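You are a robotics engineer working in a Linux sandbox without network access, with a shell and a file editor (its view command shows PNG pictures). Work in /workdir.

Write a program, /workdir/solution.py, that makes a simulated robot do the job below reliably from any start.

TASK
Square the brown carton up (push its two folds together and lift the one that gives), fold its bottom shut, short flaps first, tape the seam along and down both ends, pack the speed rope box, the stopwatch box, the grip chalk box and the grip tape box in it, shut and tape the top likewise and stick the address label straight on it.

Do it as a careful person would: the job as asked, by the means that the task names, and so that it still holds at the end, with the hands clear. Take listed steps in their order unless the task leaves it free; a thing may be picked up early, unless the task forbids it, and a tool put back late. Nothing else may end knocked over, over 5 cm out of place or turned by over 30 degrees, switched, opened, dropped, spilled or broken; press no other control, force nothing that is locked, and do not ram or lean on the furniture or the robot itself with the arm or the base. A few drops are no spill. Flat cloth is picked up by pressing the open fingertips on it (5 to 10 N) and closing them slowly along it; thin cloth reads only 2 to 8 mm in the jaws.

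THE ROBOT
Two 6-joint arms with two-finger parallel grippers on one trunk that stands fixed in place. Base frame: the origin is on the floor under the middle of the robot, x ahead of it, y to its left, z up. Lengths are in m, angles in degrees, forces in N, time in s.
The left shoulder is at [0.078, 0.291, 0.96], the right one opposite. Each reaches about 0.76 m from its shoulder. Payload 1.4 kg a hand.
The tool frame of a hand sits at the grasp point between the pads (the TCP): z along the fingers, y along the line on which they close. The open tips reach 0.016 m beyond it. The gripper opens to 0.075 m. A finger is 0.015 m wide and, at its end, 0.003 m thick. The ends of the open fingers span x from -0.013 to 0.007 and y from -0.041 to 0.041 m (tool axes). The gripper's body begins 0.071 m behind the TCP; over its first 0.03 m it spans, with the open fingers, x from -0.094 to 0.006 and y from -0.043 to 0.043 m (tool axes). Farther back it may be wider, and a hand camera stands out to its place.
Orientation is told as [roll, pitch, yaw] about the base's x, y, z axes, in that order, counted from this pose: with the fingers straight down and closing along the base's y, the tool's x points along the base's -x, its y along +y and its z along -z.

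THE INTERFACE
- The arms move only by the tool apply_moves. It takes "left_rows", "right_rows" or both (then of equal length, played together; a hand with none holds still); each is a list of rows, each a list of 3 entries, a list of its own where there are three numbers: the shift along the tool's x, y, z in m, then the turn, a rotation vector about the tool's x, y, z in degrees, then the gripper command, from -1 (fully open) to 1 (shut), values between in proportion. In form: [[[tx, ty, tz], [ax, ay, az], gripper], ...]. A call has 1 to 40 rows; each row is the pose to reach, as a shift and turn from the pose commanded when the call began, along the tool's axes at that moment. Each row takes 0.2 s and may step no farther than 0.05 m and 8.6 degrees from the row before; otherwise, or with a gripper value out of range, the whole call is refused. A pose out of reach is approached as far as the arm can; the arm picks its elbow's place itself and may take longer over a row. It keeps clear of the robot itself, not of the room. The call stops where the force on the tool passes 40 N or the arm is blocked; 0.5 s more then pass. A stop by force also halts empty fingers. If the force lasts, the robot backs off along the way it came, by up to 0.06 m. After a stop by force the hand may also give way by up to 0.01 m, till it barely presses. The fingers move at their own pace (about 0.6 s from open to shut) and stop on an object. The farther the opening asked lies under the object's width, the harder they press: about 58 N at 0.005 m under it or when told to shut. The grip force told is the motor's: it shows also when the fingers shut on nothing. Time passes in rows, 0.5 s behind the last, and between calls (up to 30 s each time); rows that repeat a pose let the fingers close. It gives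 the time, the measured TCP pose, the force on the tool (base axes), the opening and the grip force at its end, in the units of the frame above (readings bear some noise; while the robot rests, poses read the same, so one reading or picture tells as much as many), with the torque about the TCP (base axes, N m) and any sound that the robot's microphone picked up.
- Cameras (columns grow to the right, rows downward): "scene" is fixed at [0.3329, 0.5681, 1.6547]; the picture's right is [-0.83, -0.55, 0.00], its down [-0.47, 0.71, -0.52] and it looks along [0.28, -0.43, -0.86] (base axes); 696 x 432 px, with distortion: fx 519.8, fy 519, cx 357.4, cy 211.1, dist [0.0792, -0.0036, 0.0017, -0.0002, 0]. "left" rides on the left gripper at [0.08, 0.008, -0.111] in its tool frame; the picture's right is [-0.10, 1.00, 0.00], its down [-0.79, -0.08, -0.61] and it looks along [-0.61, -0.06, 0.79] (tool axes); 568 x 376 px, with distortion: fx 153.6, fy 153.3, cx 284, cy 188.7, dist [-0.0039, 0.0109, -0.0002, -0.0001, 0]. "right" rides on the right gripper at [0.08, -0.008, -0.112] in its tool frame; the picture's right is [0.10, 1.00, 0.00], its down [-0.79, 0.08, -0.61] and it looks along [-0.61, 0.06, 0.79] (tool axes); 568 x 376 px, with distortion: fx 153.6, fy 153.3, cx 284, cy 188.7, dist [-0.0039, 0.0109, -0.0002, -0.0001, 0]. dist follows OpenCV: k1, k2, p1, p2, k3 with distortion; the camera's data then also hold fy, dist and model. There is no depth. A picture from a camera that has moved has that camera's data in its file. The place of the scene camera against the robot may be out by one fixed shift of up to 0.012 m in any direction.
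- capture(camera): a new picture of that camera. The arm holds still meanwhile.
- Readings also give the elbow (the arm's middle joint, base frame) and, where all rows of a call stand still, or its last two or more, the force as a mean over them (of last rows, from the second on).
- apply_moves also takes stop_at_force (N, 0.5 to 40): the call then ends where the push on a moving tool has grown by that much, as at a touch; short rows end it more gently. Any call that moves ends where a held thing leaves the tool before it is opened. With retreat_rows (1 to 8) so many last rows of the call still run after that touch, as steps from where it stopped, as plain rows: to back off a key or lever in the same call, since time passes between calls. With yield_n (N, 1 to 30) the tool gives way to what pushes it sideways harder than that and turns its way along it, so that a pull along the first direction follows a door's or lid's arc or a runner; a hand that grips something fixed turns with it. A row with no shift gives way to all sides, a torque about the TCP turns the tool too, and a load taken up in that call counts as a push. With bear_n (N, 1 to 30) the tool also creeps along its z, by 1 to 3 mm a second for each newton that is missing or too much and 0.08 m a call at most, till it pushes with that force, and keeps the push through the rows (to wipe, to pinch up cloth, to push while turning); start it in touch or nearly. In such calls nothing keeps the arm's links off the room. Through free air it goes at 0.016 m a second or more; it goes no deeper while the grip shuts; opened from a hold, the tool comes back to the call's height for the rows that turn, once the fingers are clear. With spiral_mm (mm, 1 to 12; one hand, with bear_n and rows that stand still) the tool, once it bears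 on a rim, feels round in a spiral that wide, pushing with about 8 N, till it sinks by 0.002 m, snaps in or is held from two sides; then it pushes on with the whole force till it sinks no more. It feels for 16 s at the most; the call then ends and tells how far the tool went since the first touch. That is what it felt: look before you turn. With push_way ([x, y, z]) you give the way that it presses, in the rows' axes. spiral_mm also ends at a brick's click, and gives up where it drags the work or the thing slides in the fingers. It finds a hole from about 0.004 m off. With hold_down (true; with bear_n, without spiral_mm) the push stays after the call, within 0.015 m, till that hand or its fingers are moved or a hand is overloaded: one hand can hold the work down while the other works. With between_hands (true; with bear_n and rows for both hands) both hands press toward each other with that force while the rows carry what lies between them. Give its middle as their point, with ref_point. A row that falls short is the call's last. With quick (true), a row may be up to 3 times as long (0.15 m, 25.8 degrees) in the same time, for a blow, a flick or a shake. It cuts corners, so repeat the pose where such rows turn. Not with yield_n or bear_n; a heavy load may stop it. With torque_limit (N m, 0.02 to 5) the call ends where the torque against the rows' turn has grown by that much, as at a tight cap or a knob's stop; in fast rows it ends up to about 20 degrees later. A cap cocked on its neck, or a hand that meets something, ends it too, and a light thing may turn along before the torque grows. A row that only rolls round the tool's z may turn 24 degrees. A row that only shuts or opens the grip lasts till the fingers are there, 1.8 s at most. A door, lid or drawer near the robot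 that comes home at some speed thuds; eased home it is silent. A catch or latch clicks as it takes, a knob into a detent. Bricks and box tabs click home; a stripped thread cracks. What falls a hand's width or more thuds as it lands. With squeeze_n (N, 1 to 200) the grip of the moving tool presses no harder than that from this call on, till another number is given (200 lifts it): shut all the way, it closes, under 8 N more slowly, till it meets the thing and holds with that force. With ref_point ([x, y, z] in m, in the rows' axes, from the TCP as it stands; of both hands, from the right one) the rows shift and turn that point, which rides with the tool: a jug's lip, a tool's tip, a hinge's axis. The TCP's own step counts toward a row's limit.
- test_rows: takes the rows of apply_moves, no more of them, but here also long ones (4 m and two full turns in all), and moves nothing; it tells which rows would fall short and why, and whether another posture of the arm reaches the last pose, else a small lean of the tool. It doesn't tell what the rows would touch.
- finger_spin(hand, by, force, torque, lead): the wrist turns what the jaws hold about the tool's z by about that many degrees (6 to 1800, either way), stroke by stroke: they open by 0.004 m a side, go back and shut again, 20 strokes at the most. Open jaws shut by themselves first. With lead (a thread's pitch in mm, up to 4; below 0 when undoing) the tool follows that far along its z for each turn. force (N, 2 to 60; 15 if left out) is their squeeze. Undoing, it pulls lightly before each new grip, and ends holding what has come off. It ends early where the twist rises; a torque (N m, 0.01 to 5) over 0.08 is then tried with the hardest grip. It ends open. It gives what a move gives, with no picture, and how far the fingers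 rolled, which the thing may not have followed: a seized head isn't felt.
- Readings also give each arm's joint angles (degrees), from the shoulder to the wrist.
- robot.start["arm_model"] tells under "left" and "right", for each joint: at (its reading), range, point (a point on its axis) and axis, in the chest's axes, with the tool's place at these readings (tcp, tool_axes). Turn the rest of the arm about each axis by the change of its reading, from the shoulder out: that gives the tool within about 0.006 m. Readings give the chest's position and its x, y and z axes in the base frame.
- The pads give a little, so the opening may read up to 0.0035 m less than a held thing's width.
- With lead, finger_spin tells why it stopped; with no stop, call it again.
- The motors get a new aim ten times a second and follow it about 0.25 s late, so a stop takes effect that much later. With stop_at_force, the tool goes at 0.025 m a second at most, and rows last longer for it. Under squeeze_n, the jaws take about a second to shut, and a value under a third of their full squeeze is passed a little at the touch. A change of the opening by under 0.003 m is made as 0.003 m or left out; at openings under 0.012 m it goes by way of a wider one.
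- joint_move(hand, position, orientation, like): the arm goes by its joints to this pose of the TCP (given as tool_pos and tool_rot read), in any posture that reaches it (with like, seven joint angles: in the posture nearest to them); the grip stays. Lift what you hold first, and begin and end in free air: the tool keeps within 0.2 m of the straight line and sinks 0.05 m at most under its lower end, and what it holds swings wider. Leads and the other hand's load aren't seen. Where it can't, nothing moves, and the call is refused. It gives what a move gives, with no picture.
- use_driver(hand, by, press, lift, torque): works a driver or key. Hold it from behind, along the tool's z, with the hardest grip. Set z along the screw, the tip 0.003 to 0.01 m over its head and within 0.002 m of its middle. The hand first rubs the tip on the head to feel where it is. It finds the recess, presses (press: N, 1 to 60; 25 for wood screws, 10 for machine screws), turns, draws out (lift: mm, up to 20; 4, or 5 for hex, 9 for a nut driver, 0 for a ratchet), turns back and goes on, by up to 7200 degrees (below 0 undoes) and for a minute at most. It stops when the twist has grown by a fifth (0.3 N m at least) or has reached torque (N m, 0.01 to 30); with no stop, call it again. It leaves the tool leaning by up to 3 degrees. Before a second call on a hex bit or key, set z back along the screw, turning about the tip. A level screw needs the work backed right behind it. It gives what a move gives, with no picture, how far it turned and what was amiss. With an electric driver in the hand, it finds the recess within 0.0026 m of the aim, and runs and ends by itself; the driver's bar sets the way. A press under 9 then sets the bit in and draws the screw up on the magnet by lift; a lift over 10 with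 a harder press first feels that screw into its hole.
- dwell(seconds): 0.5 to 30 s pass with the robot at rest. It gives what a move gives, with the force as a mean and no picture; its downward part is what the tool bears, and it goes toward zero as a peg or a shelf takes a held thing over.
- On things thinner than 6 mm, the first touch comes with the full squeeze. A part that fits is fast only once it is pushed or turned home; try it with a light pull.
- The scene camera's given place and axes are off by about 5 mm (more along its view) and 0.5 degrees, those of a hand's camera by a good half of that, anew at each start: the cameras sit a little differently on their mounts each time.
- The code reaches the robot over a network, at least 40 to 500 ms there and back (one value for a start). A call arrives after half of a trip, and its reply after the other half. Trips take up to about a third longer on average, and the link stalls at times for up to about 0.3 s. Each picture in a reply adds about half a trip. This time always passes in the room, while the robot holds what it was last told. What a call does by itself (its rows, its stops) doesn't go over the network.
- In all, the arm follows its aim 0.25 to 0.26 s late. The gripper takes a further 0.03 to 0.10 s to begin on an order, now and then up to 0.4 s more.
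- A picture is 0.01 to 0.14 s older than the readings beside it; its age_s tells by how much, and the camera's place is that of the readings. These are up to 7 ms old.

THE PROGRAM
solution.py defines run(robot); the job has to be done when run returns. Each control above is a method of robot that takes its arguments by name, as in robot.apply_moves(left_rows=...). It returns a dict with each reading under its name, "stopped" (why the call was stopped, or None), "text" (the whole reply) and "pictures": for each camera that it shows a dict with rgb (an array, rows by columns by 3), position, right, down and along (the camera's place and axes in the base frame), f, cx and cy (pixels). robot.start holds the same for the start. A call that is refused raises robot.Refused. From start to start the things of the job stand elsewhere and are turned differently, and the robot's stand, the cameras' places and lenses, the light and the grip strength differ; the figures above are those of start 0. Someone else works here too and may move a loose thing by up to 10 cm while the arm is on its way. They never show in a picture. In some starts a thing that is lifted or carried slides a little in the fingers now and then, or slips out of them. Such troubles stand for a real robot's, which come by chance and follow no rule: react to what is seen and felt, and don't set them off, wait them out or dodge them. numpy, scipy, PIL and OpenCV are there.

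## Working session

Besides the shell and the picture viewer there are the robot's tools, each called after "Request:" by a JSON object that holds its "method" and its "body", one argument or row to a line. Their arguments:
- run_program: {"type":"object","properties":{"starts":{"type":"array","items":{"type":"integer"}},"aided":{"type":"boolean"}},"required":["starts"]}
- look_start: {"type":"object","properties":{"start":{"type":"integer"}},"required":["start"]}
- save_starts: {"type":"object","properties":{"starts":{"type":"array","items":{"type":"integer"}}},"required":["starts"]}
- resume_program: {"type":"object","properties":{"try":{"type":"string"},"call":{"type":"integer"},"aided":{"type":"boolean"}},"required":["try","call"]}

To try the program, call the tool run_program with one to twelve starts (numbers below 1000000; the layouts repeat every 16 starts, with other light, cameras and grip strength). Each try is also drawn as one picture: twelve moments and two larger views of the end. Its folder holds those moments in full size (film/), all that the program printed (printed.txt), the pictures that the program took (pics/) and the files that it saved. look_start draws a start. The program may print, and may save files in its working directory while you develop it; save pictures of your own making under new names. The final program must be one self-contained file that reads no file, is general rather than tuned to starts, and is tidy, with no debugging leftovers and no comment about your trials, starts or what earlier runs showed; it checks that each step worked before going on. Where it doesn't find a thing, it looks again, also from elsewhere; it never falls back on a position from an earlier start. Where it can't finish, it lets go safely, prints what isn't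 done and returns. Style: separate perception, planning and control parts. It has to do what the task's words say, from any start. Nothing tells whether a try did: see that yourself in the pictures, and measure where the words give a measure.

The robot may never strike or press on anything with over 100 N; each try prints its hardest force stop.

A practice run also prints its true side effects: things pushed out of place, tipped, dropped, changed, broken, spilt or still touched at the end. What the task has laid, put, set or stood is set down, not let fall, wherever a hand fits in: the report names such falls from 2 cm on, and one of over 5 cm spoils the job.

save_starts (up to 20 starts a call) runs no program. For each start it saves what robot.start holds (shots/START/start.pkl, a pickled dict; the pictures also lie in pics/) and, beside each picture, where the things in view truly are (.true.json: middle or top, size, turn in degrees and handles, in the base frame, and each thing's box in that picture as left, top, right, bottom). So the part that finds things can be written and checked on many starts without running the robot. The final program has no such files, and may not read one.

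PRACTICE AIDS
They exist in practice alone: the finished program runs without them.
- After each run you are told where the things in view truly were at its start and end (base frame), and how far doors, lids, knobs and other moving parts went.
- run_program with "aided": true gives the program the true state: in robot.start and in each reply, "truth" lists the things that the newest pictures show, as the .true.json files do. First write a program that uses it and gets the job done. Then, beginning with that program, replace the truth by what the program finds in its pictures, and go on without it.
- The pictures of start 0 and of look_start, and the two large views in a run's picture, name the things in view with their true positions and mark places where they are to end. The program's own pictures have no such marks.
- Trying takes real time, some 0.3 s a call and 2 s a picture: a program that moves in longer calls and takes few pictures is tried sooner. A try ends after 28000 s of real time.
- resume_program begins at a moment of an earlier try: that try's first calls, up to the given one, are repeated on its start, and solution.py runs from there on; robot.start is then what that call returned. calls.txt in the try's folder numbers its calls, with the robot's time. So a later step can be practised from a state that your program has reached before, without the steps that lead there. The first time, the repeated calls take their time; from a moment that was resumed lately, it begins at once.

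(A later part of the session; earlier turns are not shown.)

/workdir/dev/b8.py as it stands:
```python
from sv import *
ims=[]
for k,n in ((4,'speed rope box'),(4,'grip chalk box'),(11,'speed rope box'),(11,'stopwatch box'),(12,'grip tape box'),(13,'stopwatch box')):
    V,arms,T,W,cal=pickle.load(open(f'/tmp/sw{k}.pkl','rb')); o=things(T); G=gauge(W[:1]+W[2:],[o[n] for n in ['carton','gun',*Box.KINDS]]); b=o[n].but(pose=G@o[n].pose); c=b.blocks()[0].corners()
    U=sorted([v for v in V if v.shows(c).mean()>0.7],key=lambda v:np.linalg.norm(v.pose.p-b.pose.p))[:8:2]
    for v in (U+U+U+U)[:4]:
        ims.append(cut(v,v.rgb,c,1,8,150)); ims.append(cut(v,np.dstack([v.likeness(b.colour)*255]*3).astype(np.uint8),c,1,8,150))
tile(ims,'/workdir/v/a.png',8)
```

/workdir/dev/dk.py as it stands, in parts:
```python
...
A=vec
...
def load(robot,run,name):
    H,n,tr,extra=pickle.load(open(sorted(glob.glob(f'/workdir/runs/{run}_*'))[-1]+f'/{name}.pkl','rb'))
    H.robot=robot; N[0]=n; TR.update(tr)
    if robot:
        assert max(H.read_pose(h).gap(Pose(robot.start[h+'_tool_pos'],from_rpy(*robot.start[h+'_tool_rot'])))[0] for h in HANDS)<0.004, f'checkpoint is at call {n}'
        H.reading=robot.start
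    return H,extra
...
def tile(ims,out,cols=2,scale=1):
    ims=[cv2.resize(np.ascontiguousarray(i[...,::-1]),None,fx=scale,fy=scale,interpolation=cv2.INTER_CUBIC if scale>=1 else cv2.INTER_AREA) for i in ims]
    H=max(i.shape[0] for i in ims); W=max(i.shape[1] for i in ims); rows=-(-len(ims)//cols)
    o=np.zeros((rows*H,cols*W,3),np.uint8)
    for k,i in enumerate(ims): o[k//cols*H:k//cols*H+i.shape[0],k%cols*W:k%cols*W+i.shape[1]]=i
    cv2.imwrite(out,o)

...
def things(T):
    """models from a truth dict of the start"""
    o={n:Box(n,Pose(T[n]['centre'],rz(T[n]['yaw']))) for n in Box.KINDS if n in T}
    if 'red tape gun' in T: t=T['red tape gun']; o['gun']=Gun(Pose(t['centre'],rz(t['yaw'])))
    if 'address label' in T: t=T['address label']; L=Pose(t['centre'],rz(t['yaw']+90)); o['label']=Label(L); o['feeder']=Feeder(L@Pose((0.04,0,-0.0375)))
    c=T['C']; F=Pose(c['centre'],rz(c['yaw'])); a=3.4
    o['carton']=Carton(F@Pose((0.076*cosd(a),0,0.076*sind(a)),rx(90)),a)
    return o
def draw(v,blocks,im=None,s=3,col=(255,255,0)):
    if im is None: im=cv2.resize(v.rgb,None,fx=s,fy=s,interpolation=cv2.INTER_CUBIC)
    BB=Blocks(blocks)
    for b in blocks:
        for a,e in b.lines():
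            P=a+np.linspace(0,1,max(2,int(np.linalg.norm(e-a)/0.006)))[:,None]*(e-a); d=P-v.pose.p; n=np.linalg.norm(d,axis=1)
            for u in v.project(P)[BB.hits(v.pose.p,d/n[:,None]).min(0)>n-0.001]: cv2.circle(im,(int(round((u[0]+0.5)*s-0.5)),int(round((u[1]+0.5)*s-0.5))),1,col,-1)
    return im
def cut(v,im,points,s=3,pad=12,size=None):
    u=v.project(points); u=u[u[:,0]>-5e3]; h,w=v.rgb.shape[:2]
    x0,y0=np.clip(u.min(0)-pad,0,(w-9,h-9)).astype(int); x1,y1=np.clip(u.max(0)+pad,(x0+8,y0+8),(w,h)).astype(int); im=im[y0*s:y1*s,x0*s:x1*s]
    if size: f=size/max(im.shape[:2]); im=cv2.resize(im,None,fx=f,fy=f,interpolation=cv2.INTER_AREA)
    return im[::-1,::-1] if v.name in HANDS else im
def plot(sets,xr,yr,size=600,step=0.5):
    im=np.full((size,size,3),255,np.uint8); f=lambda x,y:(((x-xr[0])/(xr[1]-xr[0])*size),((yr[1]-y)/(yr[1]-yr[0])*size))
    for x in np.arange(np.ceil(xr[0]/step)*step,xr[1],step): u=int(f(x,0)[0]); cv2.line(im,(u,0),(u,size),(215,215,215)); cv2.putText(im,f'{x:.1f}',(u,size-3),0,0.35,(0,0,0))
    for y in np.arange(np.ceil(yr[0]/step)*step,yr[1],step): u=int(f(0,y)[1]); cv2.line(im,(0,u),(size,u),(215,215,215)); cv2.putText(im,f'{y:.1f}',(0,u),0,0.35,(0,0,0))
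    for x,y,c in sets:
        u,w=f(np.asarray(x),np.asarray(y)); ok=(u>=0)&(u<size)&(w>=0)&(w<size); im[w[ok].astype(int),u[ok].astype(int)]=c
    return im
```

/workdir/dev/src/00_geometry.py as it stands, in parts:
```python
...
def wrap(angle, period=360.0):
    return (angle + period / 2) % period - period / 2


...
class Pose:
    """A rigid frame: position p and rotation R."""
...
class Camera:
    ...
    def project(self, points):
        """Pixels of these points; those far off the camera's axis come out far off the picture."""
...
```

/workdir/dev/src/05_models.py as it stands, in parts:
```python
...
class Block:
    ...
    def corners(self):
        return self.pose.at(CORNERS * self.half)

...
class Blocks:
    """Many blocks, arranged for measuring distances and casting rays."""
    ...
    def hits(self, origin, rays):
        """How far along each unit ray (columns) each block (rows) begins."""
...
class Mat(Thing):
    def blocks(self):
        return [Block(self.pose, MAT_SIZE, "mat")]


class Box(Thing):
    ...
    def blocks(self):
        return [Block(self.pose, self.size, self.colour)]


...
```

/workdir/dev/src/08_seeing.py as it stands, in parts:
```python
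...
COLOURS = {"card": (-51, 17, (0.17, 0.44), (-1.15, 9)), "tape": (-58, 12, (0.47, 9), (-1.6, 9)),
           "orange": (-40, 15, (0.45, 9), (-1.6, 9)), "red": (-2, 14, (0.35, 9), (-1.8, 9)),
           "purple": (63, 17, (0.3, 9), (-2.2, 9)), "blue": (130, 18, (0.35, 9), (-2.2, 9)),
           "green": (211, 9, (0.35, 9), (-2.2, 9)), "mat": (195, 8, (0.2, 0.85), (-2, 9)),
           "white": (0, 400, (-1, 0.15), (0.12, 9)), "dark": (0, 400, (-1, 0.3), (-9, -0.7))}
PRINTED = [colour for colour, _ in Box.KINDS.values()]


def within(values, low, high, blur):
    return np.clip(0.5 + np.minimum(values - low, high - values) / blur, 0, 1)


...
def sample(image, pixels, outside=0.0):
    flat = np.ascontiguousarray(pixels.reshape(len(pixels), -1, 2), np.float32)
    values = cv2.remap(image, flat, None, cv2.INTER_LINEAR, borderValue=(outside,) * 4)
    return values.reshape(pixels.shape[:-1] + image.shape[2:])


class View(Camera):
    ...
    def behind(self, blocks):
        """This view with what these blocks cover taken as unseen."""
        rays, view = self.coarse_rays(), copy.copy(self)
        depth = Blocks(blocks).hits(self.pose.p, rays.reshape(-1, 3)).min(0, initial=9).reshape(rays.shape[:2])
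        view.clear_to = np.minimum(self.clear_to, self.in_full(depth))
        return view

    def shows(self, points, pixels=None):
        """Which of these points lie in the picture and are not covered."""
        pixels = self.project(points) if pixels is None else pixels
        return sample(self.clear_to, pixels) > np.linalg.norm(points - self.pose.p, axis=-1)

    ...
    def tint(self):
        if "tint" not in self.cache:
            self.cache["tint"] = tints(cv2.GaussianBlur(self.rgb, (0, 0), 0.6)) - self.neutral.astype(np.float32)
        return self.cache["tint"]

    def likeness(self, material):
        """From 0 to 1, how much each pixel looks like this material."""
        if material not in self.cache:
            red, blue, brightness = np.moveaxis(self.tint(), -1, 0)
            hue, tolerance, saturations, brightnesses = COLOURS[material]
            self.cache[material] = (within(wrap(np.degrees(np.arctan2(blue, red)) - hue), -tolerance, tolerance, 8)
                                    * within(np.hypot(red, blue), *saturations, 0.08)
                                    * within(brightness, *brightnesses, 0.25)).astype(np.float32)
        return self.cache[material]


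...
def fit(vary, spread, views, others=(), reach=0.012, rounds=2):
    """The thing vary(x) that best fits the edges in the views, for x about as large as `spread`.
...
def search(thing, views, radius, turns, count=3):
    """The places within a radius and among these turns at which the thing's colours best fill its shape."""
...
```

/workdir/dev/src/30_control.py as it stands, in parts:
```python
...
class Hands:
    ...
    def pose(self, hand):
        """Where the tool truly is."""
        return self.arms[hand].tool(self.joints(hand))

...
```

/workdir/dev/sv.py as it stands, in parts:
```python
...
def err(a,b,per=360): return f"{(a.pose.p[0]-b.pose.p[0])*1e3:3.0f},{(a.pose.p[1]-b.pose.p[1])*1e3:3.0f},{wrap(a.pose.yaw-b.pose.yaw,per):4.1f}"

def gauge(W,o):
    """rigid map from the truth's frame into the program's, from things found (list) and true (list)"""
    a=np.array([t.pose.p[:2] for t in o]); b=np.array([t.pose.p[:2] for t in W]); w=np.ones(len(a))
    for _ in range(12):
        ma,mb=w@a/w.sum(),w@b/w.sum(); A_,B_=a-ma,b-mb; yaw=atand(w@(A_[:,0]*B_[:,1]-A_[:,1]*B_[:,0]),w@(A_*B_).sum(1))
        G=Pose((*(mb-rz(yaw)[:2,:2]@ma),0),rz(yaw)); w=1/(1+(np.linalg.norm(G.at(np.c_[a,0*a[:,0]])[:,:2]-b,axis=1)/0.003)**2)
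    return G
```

```bash
cd /workdir/dev; cat fl.py; cat an13.py | head -40
```

```text
from dk import *
SG={'left':-1,'right':1}; OTHER={'left':'right','right':'left'}
def pinch(B,h,side,w0=0.04,lam=45,depth=0.055):
    s=SG[h]; return B@Pose((s*w0,side*0.076,0.048+depth),axes((-s*sind(lam),0,-cosd(lam)),(s,0,0)))
def fold(B,h,th,d=0,r=0.052,out=0):
    s=SG[h]; inw=-s*B.R[:,0]; b=np.interp(th,(0,90,130,150),(52,45,33,20)); n=cosd(th)*inw-sind(th)*Z
    return tip(B.at(s*0.101,d,0.044)+r*(sind(th)*inw+cosd(th)*Z)-(0.005+out)*n,axes(sind(b)*inw-cosd(b)*Z,-Z-inw)),n
def take(H,B,h,side,**k):
    P=pinch(B,h,side,**k); H.move(h,Way(P+0.06*Z,OPEN,FREE),curved=True); H.move(h,P,speed=0.06,rest=2); H.set_grip(h,SHUT,20); H.move(h,Way(push=-2*Z))
def leave(H,h):
    H.move(h,*[Way(grip=grip_for(w),push=FREE) for w in (0.015,0.03,0.045,0.06)],rest=2); P=H.target(h); H.move(h,Pose(P.p+0.05*Z+A(-0.01,-0.02*SG[h],0),ry(-12)@P.R),speed=0.08)
def crease(H,B,h,seq,see=None):
    o=OTHER[h]; P=H.target(o)
    def ways(th,M,d=0,r=0.052,out=0):
        T,n=fold(B,h,th,d,r,out)
        return {h:[Way(T,SHUT,M/r*n)],o:[Way(P,push=-M/r*(n-n[2]*Z)-2*Z)]}
    th=seq[0][0]
    H.follow(curved=True,**ways(th,0,seq[0][2],0.1 if th<30 else 0.05,0.06)); H.follow(speed=0.06,**ways(th,0,*seq[0][2:],out=0.015))
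    for a in seq:
        H.follow(speed=0.04,rest=2,**ways(*a))
        if see and a[0]>=90: H.look(h); state(a[0])
    for th in (110,90,75): H.follow(speed=0.05,**ways(th,0))
    H.follow(**ways(70,0,out=0.06)); H.look(h); state('free')
def longfold(B,h,th,r=0.055,out=0,w=0.0):
    side=-SG[h]; inw=-side*B.R[:,1]; n=cosd(th)*inw-sind(th)*Z
    pitch=np.interp(th,(0,90),(-35,-20) if h=='right' else (-5,-20))
    R=B.R@rz(90)@from_rpy(SG[h]*45,pitch,0)
    half=0.0075*abs(R[:,0]@n)+0.003*abs(R[:,1]@n)
    return tip(B.at(SG[h]*w,side*0.076,0.048)+r*(sind(th)*inw+cosd(th)*Z)-(0.002+half+out)*n,R),n
def endpinch(B,h,side,th,lam=65,w0=0.08,r=0.055):
    s=SG[h]; F=B@Pose((s*w0,side*0.076,0.048),rx(side*th))
    return F@Pose((0,0,r),axes((-s*sind(lam),0,-cosd(lam)),(0,0,-1)))
def presser(B,z=0.0):
    return tip(B.at(0,-0.018,0.046+z),B.R@rz(90)@from_rpy(0,-25,0))
def turn_flap(H,B,h,side,top,see,lam=72):
    G=lambda th,r=0.055: endpinch(B,h,side,th,lam,0.08,r)
    P=G(0); H.move(h,Way(P+0.05*Z+SG[h]*0.03*B.R[:,0],grip_for(0.05),FREE),curved=True); H.move(h,P,speed=0.06,rest=2); H.set_grip(h,SHUT,30)
    yield
    for ths in ((5,10,20),(30,40),(50,60,top)):
        H.move(h,*[Way(G(th),push=-4*Z,at=G(th).local(B.at(SG[h]*0.075,0,0.05))) for th in ths],spin=20,rest=3); see(ths[-1])
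    yield
    H.move(h,Way(G(0.58*top),push=FREE),spin=25,rest=2); H.move(h,*[Way(grip=grip_for(w)) for w in (0.012,0.025)],rest=3); see('open')
    H.shift(h,SG[h]*0.055*B.R[:,0]+0.02*Z,speed=0.08); see('left')
    yield
def straddle(B,w,z=0.0,b=40,y=0):
    return tip(B.at(w,y,0.05+z),axes(sind(b)*B.R[:,0]-cosd(b)*Z,-Z))
GN=Pose(A(-0.058,-0.017,-0.006),from_rpy(0,-30,0)); GR=Pose(A(-0.062,-0.017,-0.006),from_rpy(0,20,180))
def truegun(): g=TR['red tape gun']; return Pose([*g['centre'][:2],0.749],rz(g['yaw']))
def takegun(H,G,grasp):
    h='right'; P=G@grasp
    H.move(h,Way(P@Pose(A(0,0,-0.08)),grip_for(0.06)),curved=True); H.move(h,P,speed=0.06,rest=3); H.set_grip(h,SHUT,200); H.load[h]=(4.5,grasp.local(A(0.02,0,-0.005)))
def putgun(H,G,grasp):
    h='right'; H.move(h,(G+0.04*Z)@grasp,curved=True); H.move(h,(G+0.002*Z)@grasp,speed=0.05,rest=3); H.load[h]=None; H.move(h,G@grasp,rest=2)
    H.set_grip(h,grip_for(0.06)); H.shift(h,0.08*Z)
HOME=A(5,10,85,65,90,0)
def home(H,*hs): H.follow(curved=True,**{h:[Way(H.arms[h].tool(HOME),push=FREE)] for h in hs or HANDS})
class Taper:
    def __init__(s,H,B,heading):
        s.H=H; s.W=Pose(B.at(0,0,0.05),rz(heading)); s.V=[]; s.hold=22
    def step(s,x,z,a,f=(0,0),look=True,y=0,**k):
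        H,W=s.H,s.W; F=W.R@A(f[0],0,f[1])
        w=dict(right=[Way(gunpose(W,x,z,a,y)@GR,push=F,at=GR.local(ROLLER))])
        if s.hold: w['left']=[Way(push=-s.hold*Z-0.5*f[0]*W.R[:,0])]
        H.follow(**w,**{'speed':0.04,'rest':3 if look else 0,**k})
        if look: s.see((x,z,a,f))
    def see(s,tag):
        H,W=s.H,s.W; G=H.pose('right')@GR.inverse(); s.V.append(H.look('left')); s.V.append(H.look('scene')); state(tag); s.V[-1].c=s.V[-2].c=G.at(ROLLER)
        g=TR['red tape gun']; print('     roller by arm',np.round(W.local(G.at(ROLLER))*1e3),'gun true-arm',np.round((g['centre']-G.p)@W.R*1e3),'F',np.round(H.exerted('right')@W.R,1)); others()
    def tile(s,r=70): tile([crop(v,v.c,r) for v in s.V[1::2]+s.V[::2]],'/workdir/v/a.png',len(s.V)//2,130/r)
def sidefold(B,h,th,r=0.055,out=0):
    side=-SG[h]; inw=-side*B.R[:,1]; n=cosd(th)*inw-sind(th)*Z
    R=axes(sind(45)*B.R[:,0]-cosd(45)*Z+0.55*inw,-Z) if h=="left" else axes(sind(40)*inw-cosd(40)*Z-0.2*B.R[:,0],-Z)
    half=0.0075*abs(R[:,0]@n)+0.003*abs(R[:,1]@n)
    return tip(B.at(SG[h]*0.022,side*0.076,0.048)+r*(sind(th)*inw+cosd(th)*Z)-(0.002+half+out)*n,R),n
def astride(B,th,up=0,r=0.052,w=-0.06):
    half=0.076-r*sind(th)+0.002*cosd(th)
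    return straddle(B,w,r*cosd(th)+0.003+up),grip_for(2*half)
def holder(W,up=0):
    d=A(cosd(-60),sind(-60),0); return W@tip(A(0.04,-0.052,up),axes(-sind(60)*d-cosd(60)*Z,-Z)@rz(270))
def truebody():
    B,a=body(); return B
def mocked(H): return type(H.robot).__name__=='Mock'
def endtip(B,h,w,z,lean,fw,spin,out=0):
    s=SG[h]; n=s*B.R[:,0]; R=axes(-n*sind(lean)+cosd(lean)*(sind(fw)*B.R[:,1]-cosd(fw)*Z),-B.R[:,1])@rz(s*spin)
    half=0.0075*abs(R[:,0]@n)+0.003*abs(R[:,1]@n)
    return tip(B.at(s*(0.103+half+out),w,z),R)
def sidetip(B,h,z,el,heading,roll,out=0):
    """closed tip on the long wall (left hand: +y wall), pointing along a base heading"""
    s=SG[h]; n=-s*B.R[:,1]; d=A(cosd(el)*cosd(heading),s*cosd(el)*sind(heading),-sind(el)); R=axes(d,Z)@rz(s*roll)
    half=0.0075*abs(R[:,0]@n)+0.003*abs(R[:,1]@n)
    return tip(B.at(0,0,z)+(0.078+half+out)*n,R)
def topbody():
    c=TR['C']; a=float(short().split('=')[1]); F=Pose(c['centre'],rz(c['yaw'])); up=c['centre'][2]<0.81
    p=F.at(0.076*cosd(a),0.076*sind(a)*(-1 if up else 1),0); return Pose((*p[:2],0.772 if up else 0.846),rz(wrap(c['yaw']+45,180)-45))
def hinge(B,i):
    """0:+x short, 1:+y long, 2:-x short, 3:-y long; x along hinge, y inward"""
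    R=rz(90+90*i); return B@Pose(-R[:,1]*(0.076 if i%2 else 0.101)+Z*(0.048 if i%2 else 0.044),R)
class Pusher:
    def __init__(s,F,sign,hold,w=0,r=0.052): s.F,s.sign,s.hold,s.w,s.r=F,sign,hold,w,r
    def n(s,th): return s.sign*s.F.R@A(0,cosd(th),-sind(th))
    def stand(s,th,R): n=s.n(th); return (0.002+0.0075*abs(R[:,0]@n)+0.003*abs(R[:,1]@n))*n
    def way(s,th,M=0,gap=0,r=None):
        r=r or s.r; R=s.hold(th); n=s.n(th)
        return Way(tip(s.F.at(s.w,r*sind(th),r*cosd(th))-s.stand(th,R)-gap*n,R),SHUT,M/r*n)
    def angle(s,P,th):
        l=s.F.local(P.at(TIP)+s.stand(th,P.R)); return atand(l[1],l[2]),np.hypot(l[1],l[2])
def swing(H,P,start,goal,M=0.22,step=20,see=None):
    sg=np.sign(goal-start); at={h:start for h in P}; Ms={h:M for h in P}; done=0
    for k in range(12):
        th={h:sg*min(sg*goal,sg*at[h]+step,sg*np.mean(list(at.values()))+step) for h in P}
        H.follow(speed=0.04,rest=2,**{h:[P[h].way(th[h],Ms[h])] for h in P}); o=''
        for h in P:
            at[h],r=P[h].angle(H.pose(h),th[h]); Ms[h]=float(np.clip(Ms[h]+0.006*sg*(th[h]-at[h]),0.1,0.5)); o+=f' {h[0]} cmd {th[h]:.0f} at {at[h]:.0f} r {r*1e3:.0f} M {Ms[h]:.2f}'
        print(o)
        if see and k%2: see(k)
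        if all(sg*(goal-a)<4 for a in at.values()): break
BOX={'rope':('speed rope box',A(0.15,0.048,0.036)),'watch':('stopwatch box',A(0.085,0.056,0.028)),'chalk':('grip chalk box',A(0.07,0.052,0.036)),'tape':('grip tape box',A(0.09,0.046,0.034))}
def truebox(n): t=TR[BOX[n][0]]; return Pose(t['centre'],rz(t['yaw']))
def boxgrasp(n,off,depth,lean): return tip(A(off,0,BOX[n][1][2]/2-depth),from_rpy(0,lean,0))
def boxes(B):
    print('    ',' | '.join(f"{n} {np.round(B.local(TR[f]['centre'])*1e3+A(0,0,42)).astype(int).tolist()} y{wrap(TR[f]['yaw']-B.yaw,180):.0f} t{TR[f]['tilt']}{'' if TR[f]['n']==N[0] else '?'}" for n,(f,s) in BOX.items() if np.linalg.norm(B.local(TR[f]['centre'])[:2])<0.13))
def grab(H,h,P,width,squeeze=15):
    H.move(h,Way(P+0.07*Z,grip_for(min(0.075,width+0.022))),curved=True); H.move(h,P,speed=0.06,rest=2); H.set_grip(h,SHUT,squeeze); print('  grab',h,H.opening(h),H.reading[h+'_gripper_force'])
def ferry(H,n,S):
    h='left'; b=truebox(n); size=BOX[n][1]; best=None
    for f in (0,180):
      for f2 in (0,180):
        for lean in (0,-15,15,-30,30,-45):
            g=boxgrasp(n,0,0.02,lean); P=b@Pose(FREE,rz(f))@g; Q=Pose((*S.p[:2],0.722+size[2]/2),S.R@rz(f2))@g
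            m=min(20,*(ARMS[h].margin(x) for x in (P,P+0.07*Z,Q,Q+0.07*Z)))-0.1*abs(lean)
            if best is None or m>best[0]: best=(m,P,Q)
    m,P,Q=best; grab(H,h,P,size[1]); H.shift(h,0.07*Z,rest=3); print('  weight',np.round(H.exerted(h),1))
    H.move(h,Q+0.07*Z,curved=True); H.move(h,Q,speed=0.06,rest=2); H.set_grip(h,grip_for(size[1]+0.018)); H.shift(h,0.07*Z); H.move(h,H.arms[h].tool(A(-15,10,85,65,90,0)),curved=True)
def carry(H,h,B,E,weight=0.9,see=None):
    g=lambda B,up=0:hinge(B,2)@Pose((0,0,0.055+up),axes((0,0,-1),(1,0,0))@ry(-20))
    H.move(h,Way(g(B,0.06),grip_for(0.05)),curved=True); H.move(h,g(B),speed=0.06,rest=2); H.set_grip(h,SHUT,30)
    H.load[h]=(0.9,g(B).local(B.p))
    H.move(h,g(B,0.004),g(E,0.004),speed=0.05,spin=20); H.load[h]=None; H.move(h,g(E),rest=2)
    if see: see('carried')
    H.move(h,*[Way(grip=grip_for(w)) for w in (0.015,0.03)],rest=2); H.shift(h,0.06*Z)
def handle(B,up=0,w=-0.04,lam=45): return hinge(B,2)@Pose((w,0,0.056+up),axes((sind(lam),0,-cosd(lam)),(-1,0,0)))
def hold(H,B):
    h='left'; P=handle(B); H.move(h,Way(H.arms[h].eased(P+0.09*Z),grip_for(0.04)),curved=True); H.move(h,P,speed=0.06,rest=2); H.set_grip(h,SHUT,30)
def unhold(H):
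    h='left'; H.move(h,*[Way(grip=grip_for(w)) for w in (0.015,0.03)],rest=2); H.shift(h,0.06*Z); H.move(h,H.arms[h].tool(A(-15,10,85,65,90,0)),curved=True)
import sys; sys.path.insert(0,'/workdir/dev')
from dk import *
import itertools
arms={h:Arm(h) for h in HANDS}
def tool(T,bend,w0,lam,cam,depth=0.055):
    F=T@Pose((w0,-0.048,0.073),rx(-bend))
    return F@Pose((0,-depth,0),axes((-sind(lam),cosd(lam),0),(cam,0,0)))
def onedge(e,yaw,phi):
    R=rz(yaw)@rx(-phi); return Pose(e-R@A(0,0.123,-0.075),R)
if __name__=='__main__':
 for x0,y0,yaw in ((0.385,0,-90),(0.366,0,-72),(0.40,-0.02,-109),(0.52,-0.12,-96),(0.435,-0.14,-70)):
  for endyaw,xe in ((-90,0.46),(-60,0.46),(-90,0.5)):
    res=[]
    for h,w0,lam,cam in itertools.product(HANDS,(-0.05,0,0.05),(-40,-20,0,20,40),(1,-1)):
        T0=Pose((x0,y0,0.797),rz(yaw)); e=A(xe,-0.07,0.722)-0.075*rz(endyaw)[:,1]
        ps=[tool(T0,45,w0,lam,cam,0.09)+A(0,0,-0.04),tool(T0,45,w0,lam,cam),tool(onedge(e,endyaw,35),15,w0,lam,cam),tool(onedge(e,endyaw,55),0,w0,lam,cam),tool(onedge(e,endyaw,80),0,w0,lam,cam),tool(onedge(e,endyaw,80),0,w0,lam,cam,0.1)]
        m=[arms[h].margin(p) for p in ps]; res.append((round(min(m)),h,w0,lam,cam,np.round(m).astype(int).tolist()))
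    print(x0,y0,yaw,endyaw,xe,sorted(res)[::-1][:2])
```

```bash
cd /workdir/dev; ls /tmp/sw*.pkl | wc -l; cat > b9.py <<'E'
from sv import *
# tint statistics of the faces of the boxes
import collections
D=collections.defaultdict(list)
for k in range(16):
    V,arms,T,W,cal=pickle.load(open(f'/tmp/sw{k}.pkl','rb')); o=things(T); G=gauge(W[:1]+W[2:],[o[n] for n in ['carton','gun',*Box.KINDS]])
    o={n:t.but(pose=G@t.pose) for n,t in o.items()}; BB=Blocks([b for t in o.values() for b in t.blocks()])
    for n in Box.KINDS:
        b=o[n].blocks()[0]; g=np.stack(np.meshgrid(np.linspace(-.75,.75,9),np.linspace(-.7,.7,5)),-1).reshape(-1,2)
        faces={'top':np.c_[g,np.ones(len(g))],'side':np.vstack([np.c_[g[:,0],s*np.ones(len(g)),g[:,1]] for s in(-1,1)]+[np.c_[s*np.ones(len(g)),g] for s in (-1,1)])}
        for f,P in faces.items():
            P=b.pose.at(P*b.half); L=[]
            for v in V:
                d=P-v.pose.p; r=np.linalg.norm(d,axis=1); ok=v.shows(P)&(BB.hits(v.pose.p,d/r[:,None]).min(0)>r-0.001)&(r<0.5)
                if ok.sum()>5: L.append(sample(v.tint(),v.project(P[ok])))
            if L: D[n,f].append((k,np.vstack(L)))
        for v in V: v.cache={}
pickle.dump(dict(D),open('/tmp/boxtints.pkl','wb'))
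ims=[]
for f in('top','side'):
  for n in Box.KINDS:
    a=np.vstack([x for _,x in D[n,f]]); ims.append(plot([(a[:,0],a[:,1],(200,0,0))],(-1.2,1.2),(-1.2,1.2),360,0.4))
for f in('top',):
  for n in Box.KINDS:
    a=np.vstack([x for _,x in D[n,f]]); ims.append(plot([(np.hypot(a[:,0],a[:,1]),a[:,2],(200,0,0))],(0,1.4),(-1.2,0.8),360,0.2))
tile(ims,'/workdir/v/a.png',4)
E
export OMP_NUM_THREADS=1 OPENBLAS_NUM_THREADS=1; time python3 b9.py
```

```text
16
real	0m3.462s
user	0m3.032s
sys	0m0.570s
```

View /workdir/v/a.png

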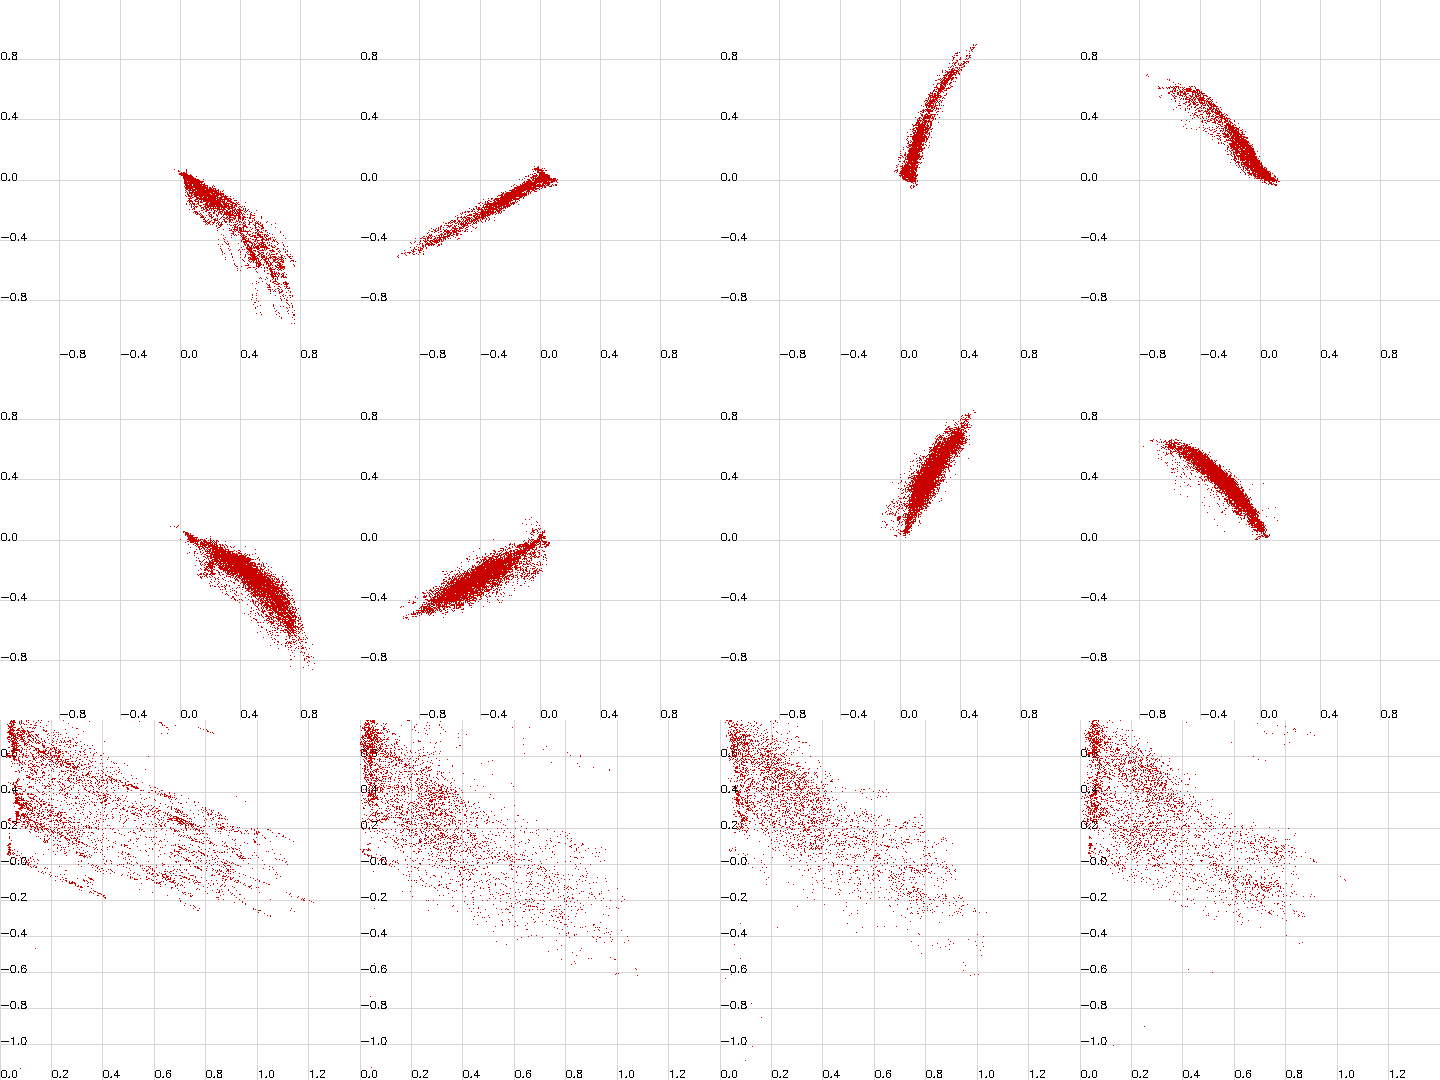

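```bash
cd /workdir/dev; python3 - <<'E'
import re
p='src/08_seeing.py'; s=open(p).read()
s=s.replace('''            self.cache[material] = (within(wrap(np.degrees(np.arctan2(blue, red)) - hue), -tolerance, tolerance, 8)
                                    * within(np.hypot(red, blue), *saturations, 0.08)
                                    * within(brightness, *brightnesses, 0.25)).astype(np.float32)
''','''            in_hue = within(wrap(np.degrees(np.arctan2(blue, red)) - hue), -tolerance, tolerance, 8)
            like = in_hue * within(np.hypot(red, blue), *saturations, 0.08) * within(brightness, *brightnesses, 0.25)
            like = like.astype(np.float32)
            if material in PRINTED:
                pale = np.maximum(in_hue * within(np.hypot(red, blue), 0.12, 9, 0.08), self.likeness("white")).astype(np.float32)
                for _ in range(4):
                    like = np.maximum(like, 0.93 * np.minimum(pale, cv2.dilate(like, np.ones((5, 5), np.uint8))))
            self.cache[material] = like
''')
s=s.replace('"orange": (-40, 15, (0.45, 9), (-1.6, 9))','"orange": (-37, 13, (0.45, 9), (-1.6, 9))').replace('"green": (211, 9,','"green": (211, 10,')
open(p,'w').write(s)
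E
export OMP_NUM_THREADS=1 OPENBLAS_NUM_THREADS=1; python3 b8.py
```

```text
(no output)
```

View /workdir/v/a.png

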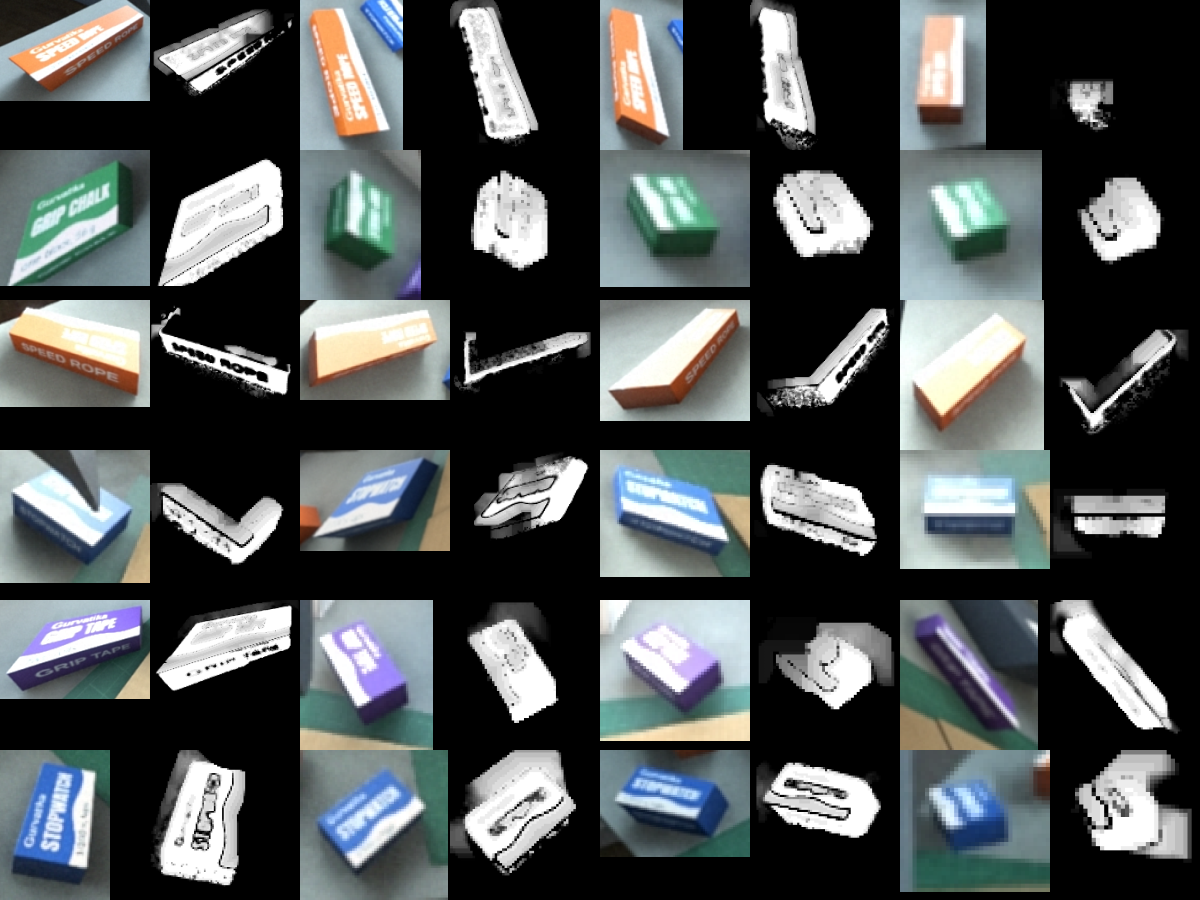

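```bash
cd /workdir/dev; python3 - <<'E'
p='src/08_seeing.py'; s=open(p).read()
a=s.index('            in_hue = within('); b=s.index('        return self.cache[material]\n',a)
s=s[:a]+'''            like = (within(wrap(np.degrees(np.arctan2(blue, red)) - hue), -tolerance, tolerance, 8)
                    * within(np.hypot(red, blue), *saturations, 0.08)
                    * within(brightness, *brightnesses, 0.25)).astype(np.float32)
            self.cache[material] = cv2.morphologyEx(like, cv2.MORPH_CLOSE, DAB) if material in PRINTED else like
'''+s[b:]
s=s.replace('"orange": (-37, 13, (0.45, 9), (-1.6, 9))','"orange": (-42, 22, (0.24, 9), (-1.6, 9))').replace('"purple": (63, 17, (0.3, 9)','"purple": (63, 17, (0.18, 9)').replace('"blue": (130, 18, (0.35, 9)','"blue": (132, 20, (0.18, 9)').replace('"green": (211, 10, (0.35, 9)','"green": (211, 10, (0.22, 9)')
s=s.replace('PRINTED = [colour for colour, _ in Box.KINDS.values()]\n','PRINTED = [colour for colour, _ in Box.KINDS.values()]\nDAB = cv2.getStructuringElement(cv2.MORPH_ELLIPSE, (9, 9))\n')
open(p,'w').write(s)
E
cat > b10.py <<'E'
from sv import *
for k in eval(sys.argv[1]):
    V,arms,T,W,cal=pickle.load(open(f'/tmp/sw{k}.pkl','rb')); o=things(T); G=gauge(W[:1]+W[2:],[o[n] for n in ['carton','gun',*Box.KINDS]]); o={n:t.but(pose=G@t.pose) for n,t in o.items()}
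    K=W[:3]; s=f'{k:2}'; t0=time.time()
    for n in Box.KINDS:
        B=[b for t in K for b in t.blocks()]; U=[v.behind([b for b in B if b.material!='mat']) for v in V]
        H=search(Box(n,Pose((0.52,0.05,0.72+Box.KINDS[n][1][2]/2))),U,0.42,np.arange(0,180,6),4)
        F=[fit(x.varied,(0.008,0.008,8),V,B,0.014) for x in H]; i=int(np.argmax([f.score for f in F])); f=F[i]; K=K+[f]
        s+=f' |{i} {H[0].filled:.2f} {f.support:.2f} {err(f,o[n],180)}'
    print(s,round(time.time()-t0),flush=True)
E
export OMP_NUM_THREADS=1 OPENBLAS_NUM_THREADS=1; python3 b10.py 'range(8)' > /tmp/o1 & python3 b10.py 'range(8,16)' > /tmp/o2; wait; cat /tmp/o1 /tmp/o2
```

```text
 0 |0 0.86 0.14 -406,-174,79.3 |0 0.87 0.60  -2, -1,-1.4 |2 0.96 0.69   0,  1,-0.4 |0 0.87 0.65  -1,  1,-0.3 5
 1 |0 0.90 0.65   0,  1,-0.4 |0 0.86 0.62  -0,  0,-0.0 |1 0.92 0.68  -1, -1, 0.4 |3 0.85 0.63   0,  0, 0.1 4
 2 |0 0.84 0.52   0,  0, 0.0 |0 0.89 0.55  -0,  0,-0.1 |0 0.94 0.54   0, -0, 0.2 |0 0.81 0.55  -0,  0, 0.2 4
 3 |2 0.79 0.13 -270,-674,43.1 |1 0.59 0.48   1,  1,-1.5 |0 0.90 0.59   0,  1,-0.2 |1 0.80 0.52   0, -0, 0.3 4
 4 |2 0.92 0.12 -211,-220,88.4 |0 0.70 0.49   2, -1,-0.6 |0 0.84 0.63   1, -1,-1.4 |0 0.83 0.63   1,  0,-0.3 4
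 5 |0 0.83 0.59  -0, -0,-0.1 |0 0.84 0.63  -0, -0,-0.2 |1 0.94 0.63   0, -0, 0.8 |0 0.87 0.59  -0, -0, 0.2 4
 6 |0 0.83 0.67   1, -1,-0.7 |0 0.87 0.59  -0,  0,-0.0 |0 0.94 0.74  -0, -1,-0.0 |0 0.93 0.70  -0, -0,-0.3 4
 7 |0 0.89 0.63  -0,  1,-0.3 |1 0.82 0.69   0,  0,-0.3 |0 0.94 0.72  -0, -0,-0.2 |0 0.91 0.62   0, -1,-0.3 5
 8 |0 0.90 0.49   0,  0,-0.3 |0 0.84 0.50  -1, -1,-0.7 |2 0.92 0.52   1,  0,-0.1 |0 0.94 0.48  -0,  1,-0.8 5
 9 |0 0.91 0.61   0, -0, 0.3 |0 0.93 0.59   0, -1, 0.0 |0 0.95 0.61  -0, -1,-0.7 |0 0.96 0.58  -0, -0, 0.1 4
10 |0 0.69 0.49   0,  3,-0.7 |2 0.64 0.46   1,  1,-0.6 |0 0.90 0.56  -2, -1,-1.1 |0 0.70 0.16  52,129, 4.1 4
11 |3 0.73 0.11 -275,-285,-56.2 |2 0.76 0.48  -0, -0, 1.4 |1 0.84 0.57  -0, -0,-0.3 |0 0.65 0.52   0,  1, 0.5 4
12 |0 0.83 0.58   0,  1, 0.4 |0 0.88 0.55   0,  0, 0.3 |0 0.77 0.54   0,  1,-0.3 |0 0.88 0.62  -0, -1,-0.1 4
13 |0 0.78 0.53  -0, -0,-0.6 |1 0.73 0.43   0, -1, 1.1 |0 0.95 0.67  -0, -0,-0.4 |1 0.85 0.59  -1, -0,-1.1 4
14 |0 0.90 0.69   0,  1, 0.2 |0 0.79 0.61   0, -1,-0.4 |1 0.81 0.60  -0, -1,-0.7 |2 0.77 0.19 228,202,13.2 4
15 |0 0.86 0.55  -1, -0, 0.5 |0 0.83 0.56   0,  0, 0.5 |0 0.94 0.59  -0,  1, 0.1 |0 0.81 0.64  -0,  0,-0.0 4
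```

```bash
cd /workdir/dev; cat > b11.py <<'E'
from sv import *
ims=[]
for k in (9,6,12):
    V,arms,T,W,cal=pickle.load(open(f'/tmp/sw{k}.pkl','rb')); o=things(T); G=gauge(W[:1]+W[2:],[o[n] for n in ['carton','gun',*Box.KINDS]]); g=o['gun'].but(pose=G@o['gun'].pose); c=np.vstack([b.corners() for b in g.blocks()])
    U=sorted([v for v in V if v.shows(c).mean()>0.8],key=lambda v:np.linalg.norm(v.pose.p-g.pose.p))[:3]
    for v in U: ims.append(cut(v,draw(v,g.blocks(),s=4),c,4,14,480))
tile(ims,'/workdir/v/a.png',3); print(T['red tape gun'])
E
export OMP_NUM_THREADS=1 OPENBLAS_NUM_THREADS=1; python3 b11.py
```

```text
{'name': 'red tape gun', 'centre': [0.461, -0.564, 0.749], 'size': [0.307, 0.125, 0.058], 'yaw': 24.0, 'tilt': 0, 'foot_top_z': [0.72, 0.778], 'handles': [[0.382, -0.618, 0.749]], 'n': 37}
```

View /workdir/v/a.png

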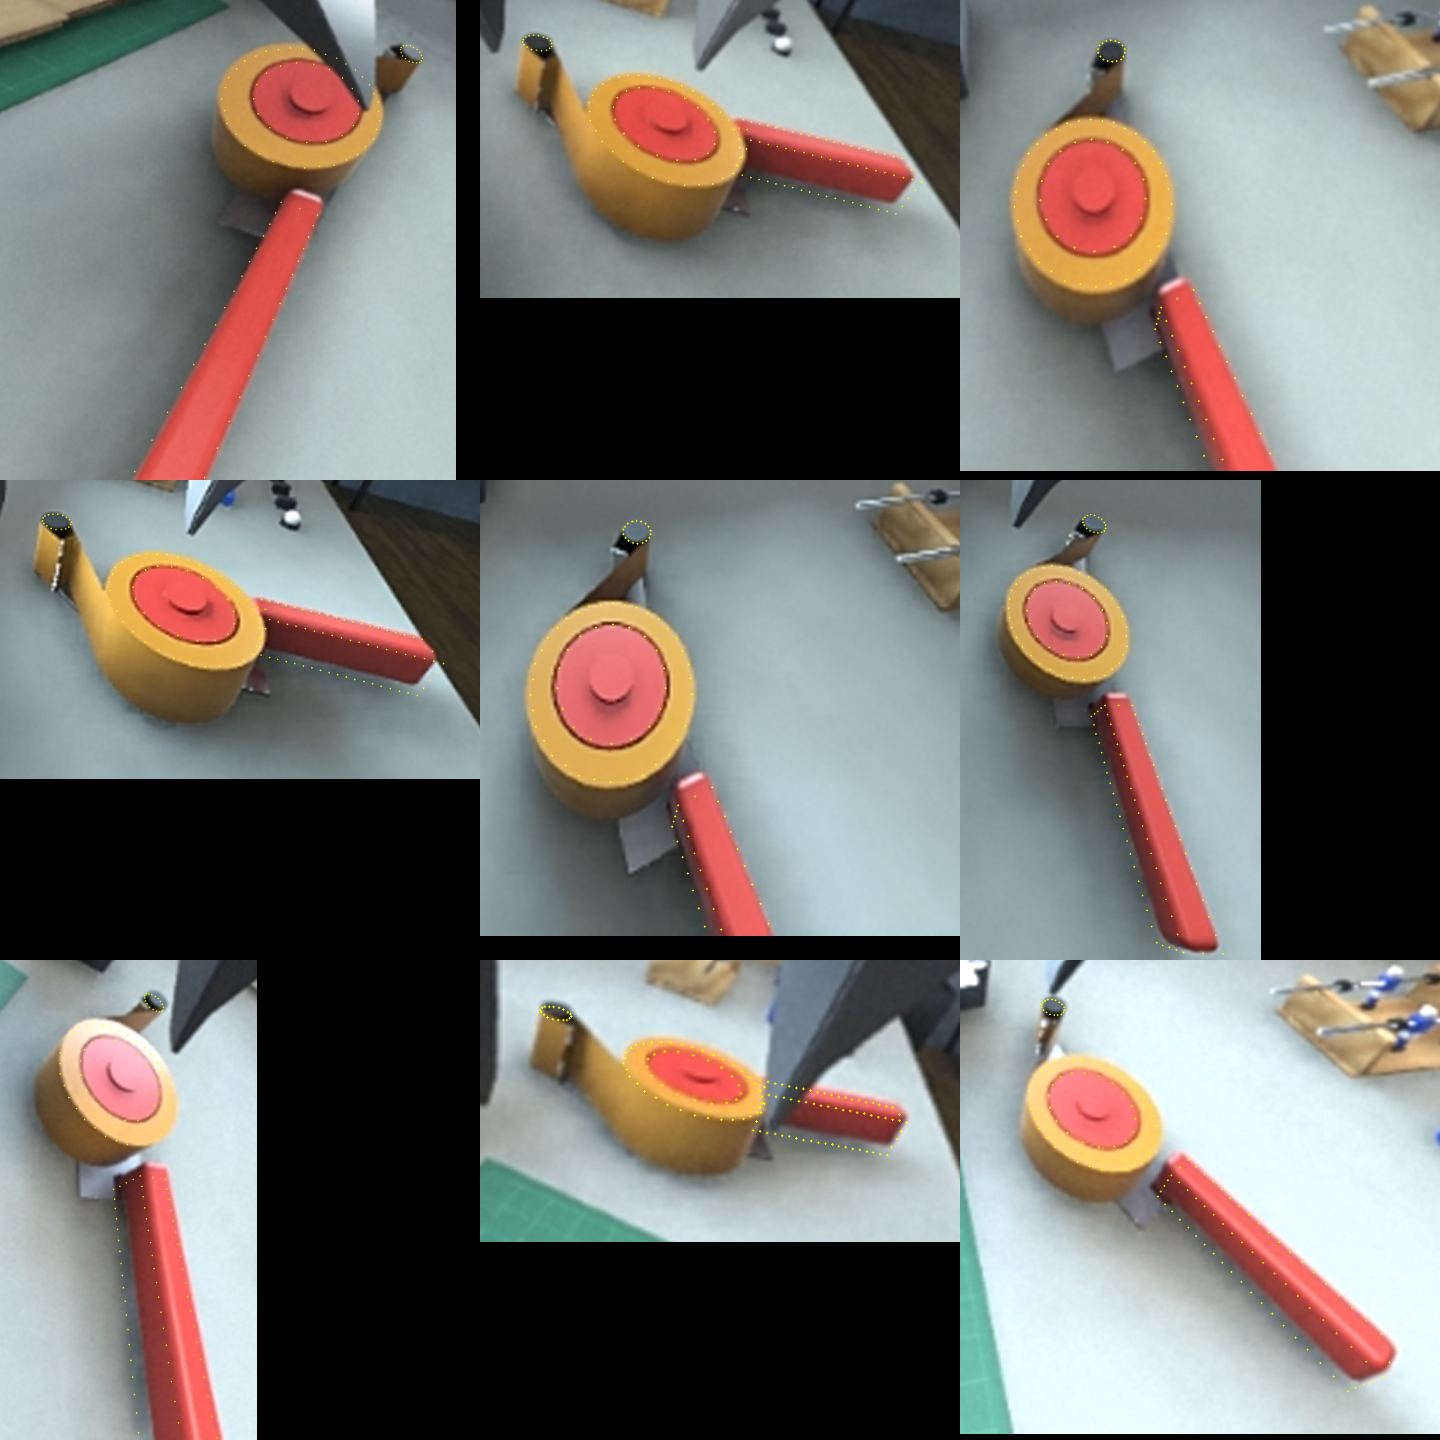

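```bash
cd /workdir/dev; cat > b12.py <<'E'
from sv import *
R=[]
for k in (0,1,2,5,6,7,9,12,15):
    V,arms,T,W,cal=pickle.load(open(f'/tmp/sw{k}.pkl','rb')); o=things(T); G=gauge(W[:1]+W[2:],[o[n] for n in ['carton','gun',*Box.KINDS]]); g=o['gun'].but(pose=G@o['gun'].pose)
    def vary(a,b,c,d,e,f,rx_,ry_,rz_,rr,ox,oy,oz):
        P=Gun.PARTS
        return g.but(PARTS=[(Block,A(-0.088,-0.017,0)+(a,b,c),A(0.127,0.02,0.028)+(d,e,f),'red'),(Disc,A(*P[1][1])+(rx_,ry_,rz_),A(*P[1][2])+(rr,rr,0),'tape'),(Disc,A(*P[2][1])+(rx_,ry_,rz_),P[2][2],'red'),(Disc,A(*P[3][1])+(ox,oy,oz),P[3][2],'dark')])
    last=[0]
    def v2(*x): last[0]=x; return vary(*x)
    f=fit(v2,[0.003]*13,V,[],0.008,3); R.append(last[0]); print(k,np.round(np.array(last[0])*1e3,1),round(f.support,2))
print(np.round(np.median(R,0)*1e3,1))
E
export OMP_NUM_THREADS=1 OPENBLAS_NUM_THREADS=1; python3 b12.py
```

```text
0 [-1.8  1.5 -0.4 -0.5 -1.3  1.  -4.   1.9  1.2  3.4  0.   0.   0. ] 0.41
1 [ 2.7 -0.9 -0.8 -0.5  0.9 -0.9 -0.6 -0.   2.5  2.9  0.   0.   0. ] 0.6
2 [ 1.6 -0.8 -0.5  3.7 -0.1 -0.6 -1.8  1.8  3.   4.3  0.   0.   0. ] 0.5
5 [-0.1 -0.7 -0.8  0.9  0.7 -0.3 -3.5  0.6  1.8  4.6  0.   0.   0. ] 0.57
6 [ 1.1 -0.8 -1.3 -0.5  1.  -1.6 -0.4  1.3  1.6  4.4  0.   0.   0. ] 0.7
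7 [ 1.2 -0.4 -0.7 -0.4  0.2  0.2 -2.   0.9  1.8  3.7  0.   0.   0. ] 0.51
9 [ 0.9 -0.4 -1.5 -0.8  1.1 -1.8 -0.6  0.9  0.9  3.8  0.   0.   0. ] 0.64
12 [ 0.3 -0.8  0.6  0.5 -1.6  0.1 -1.5  0.8  2.8  2.9  0.   0.   0. ] 0.51
15 [ 0.4 -1.8 -1.1 -0.  -1.6  0.4 -1.6  1.4  2.   3.7  0.   0.   0. ] 0.49
[ 0.9 -0.8 -0.8 -0.4  0.2 -0.3 -1.6  0.9  1.8  3.7  0.   0.   0. ]
```

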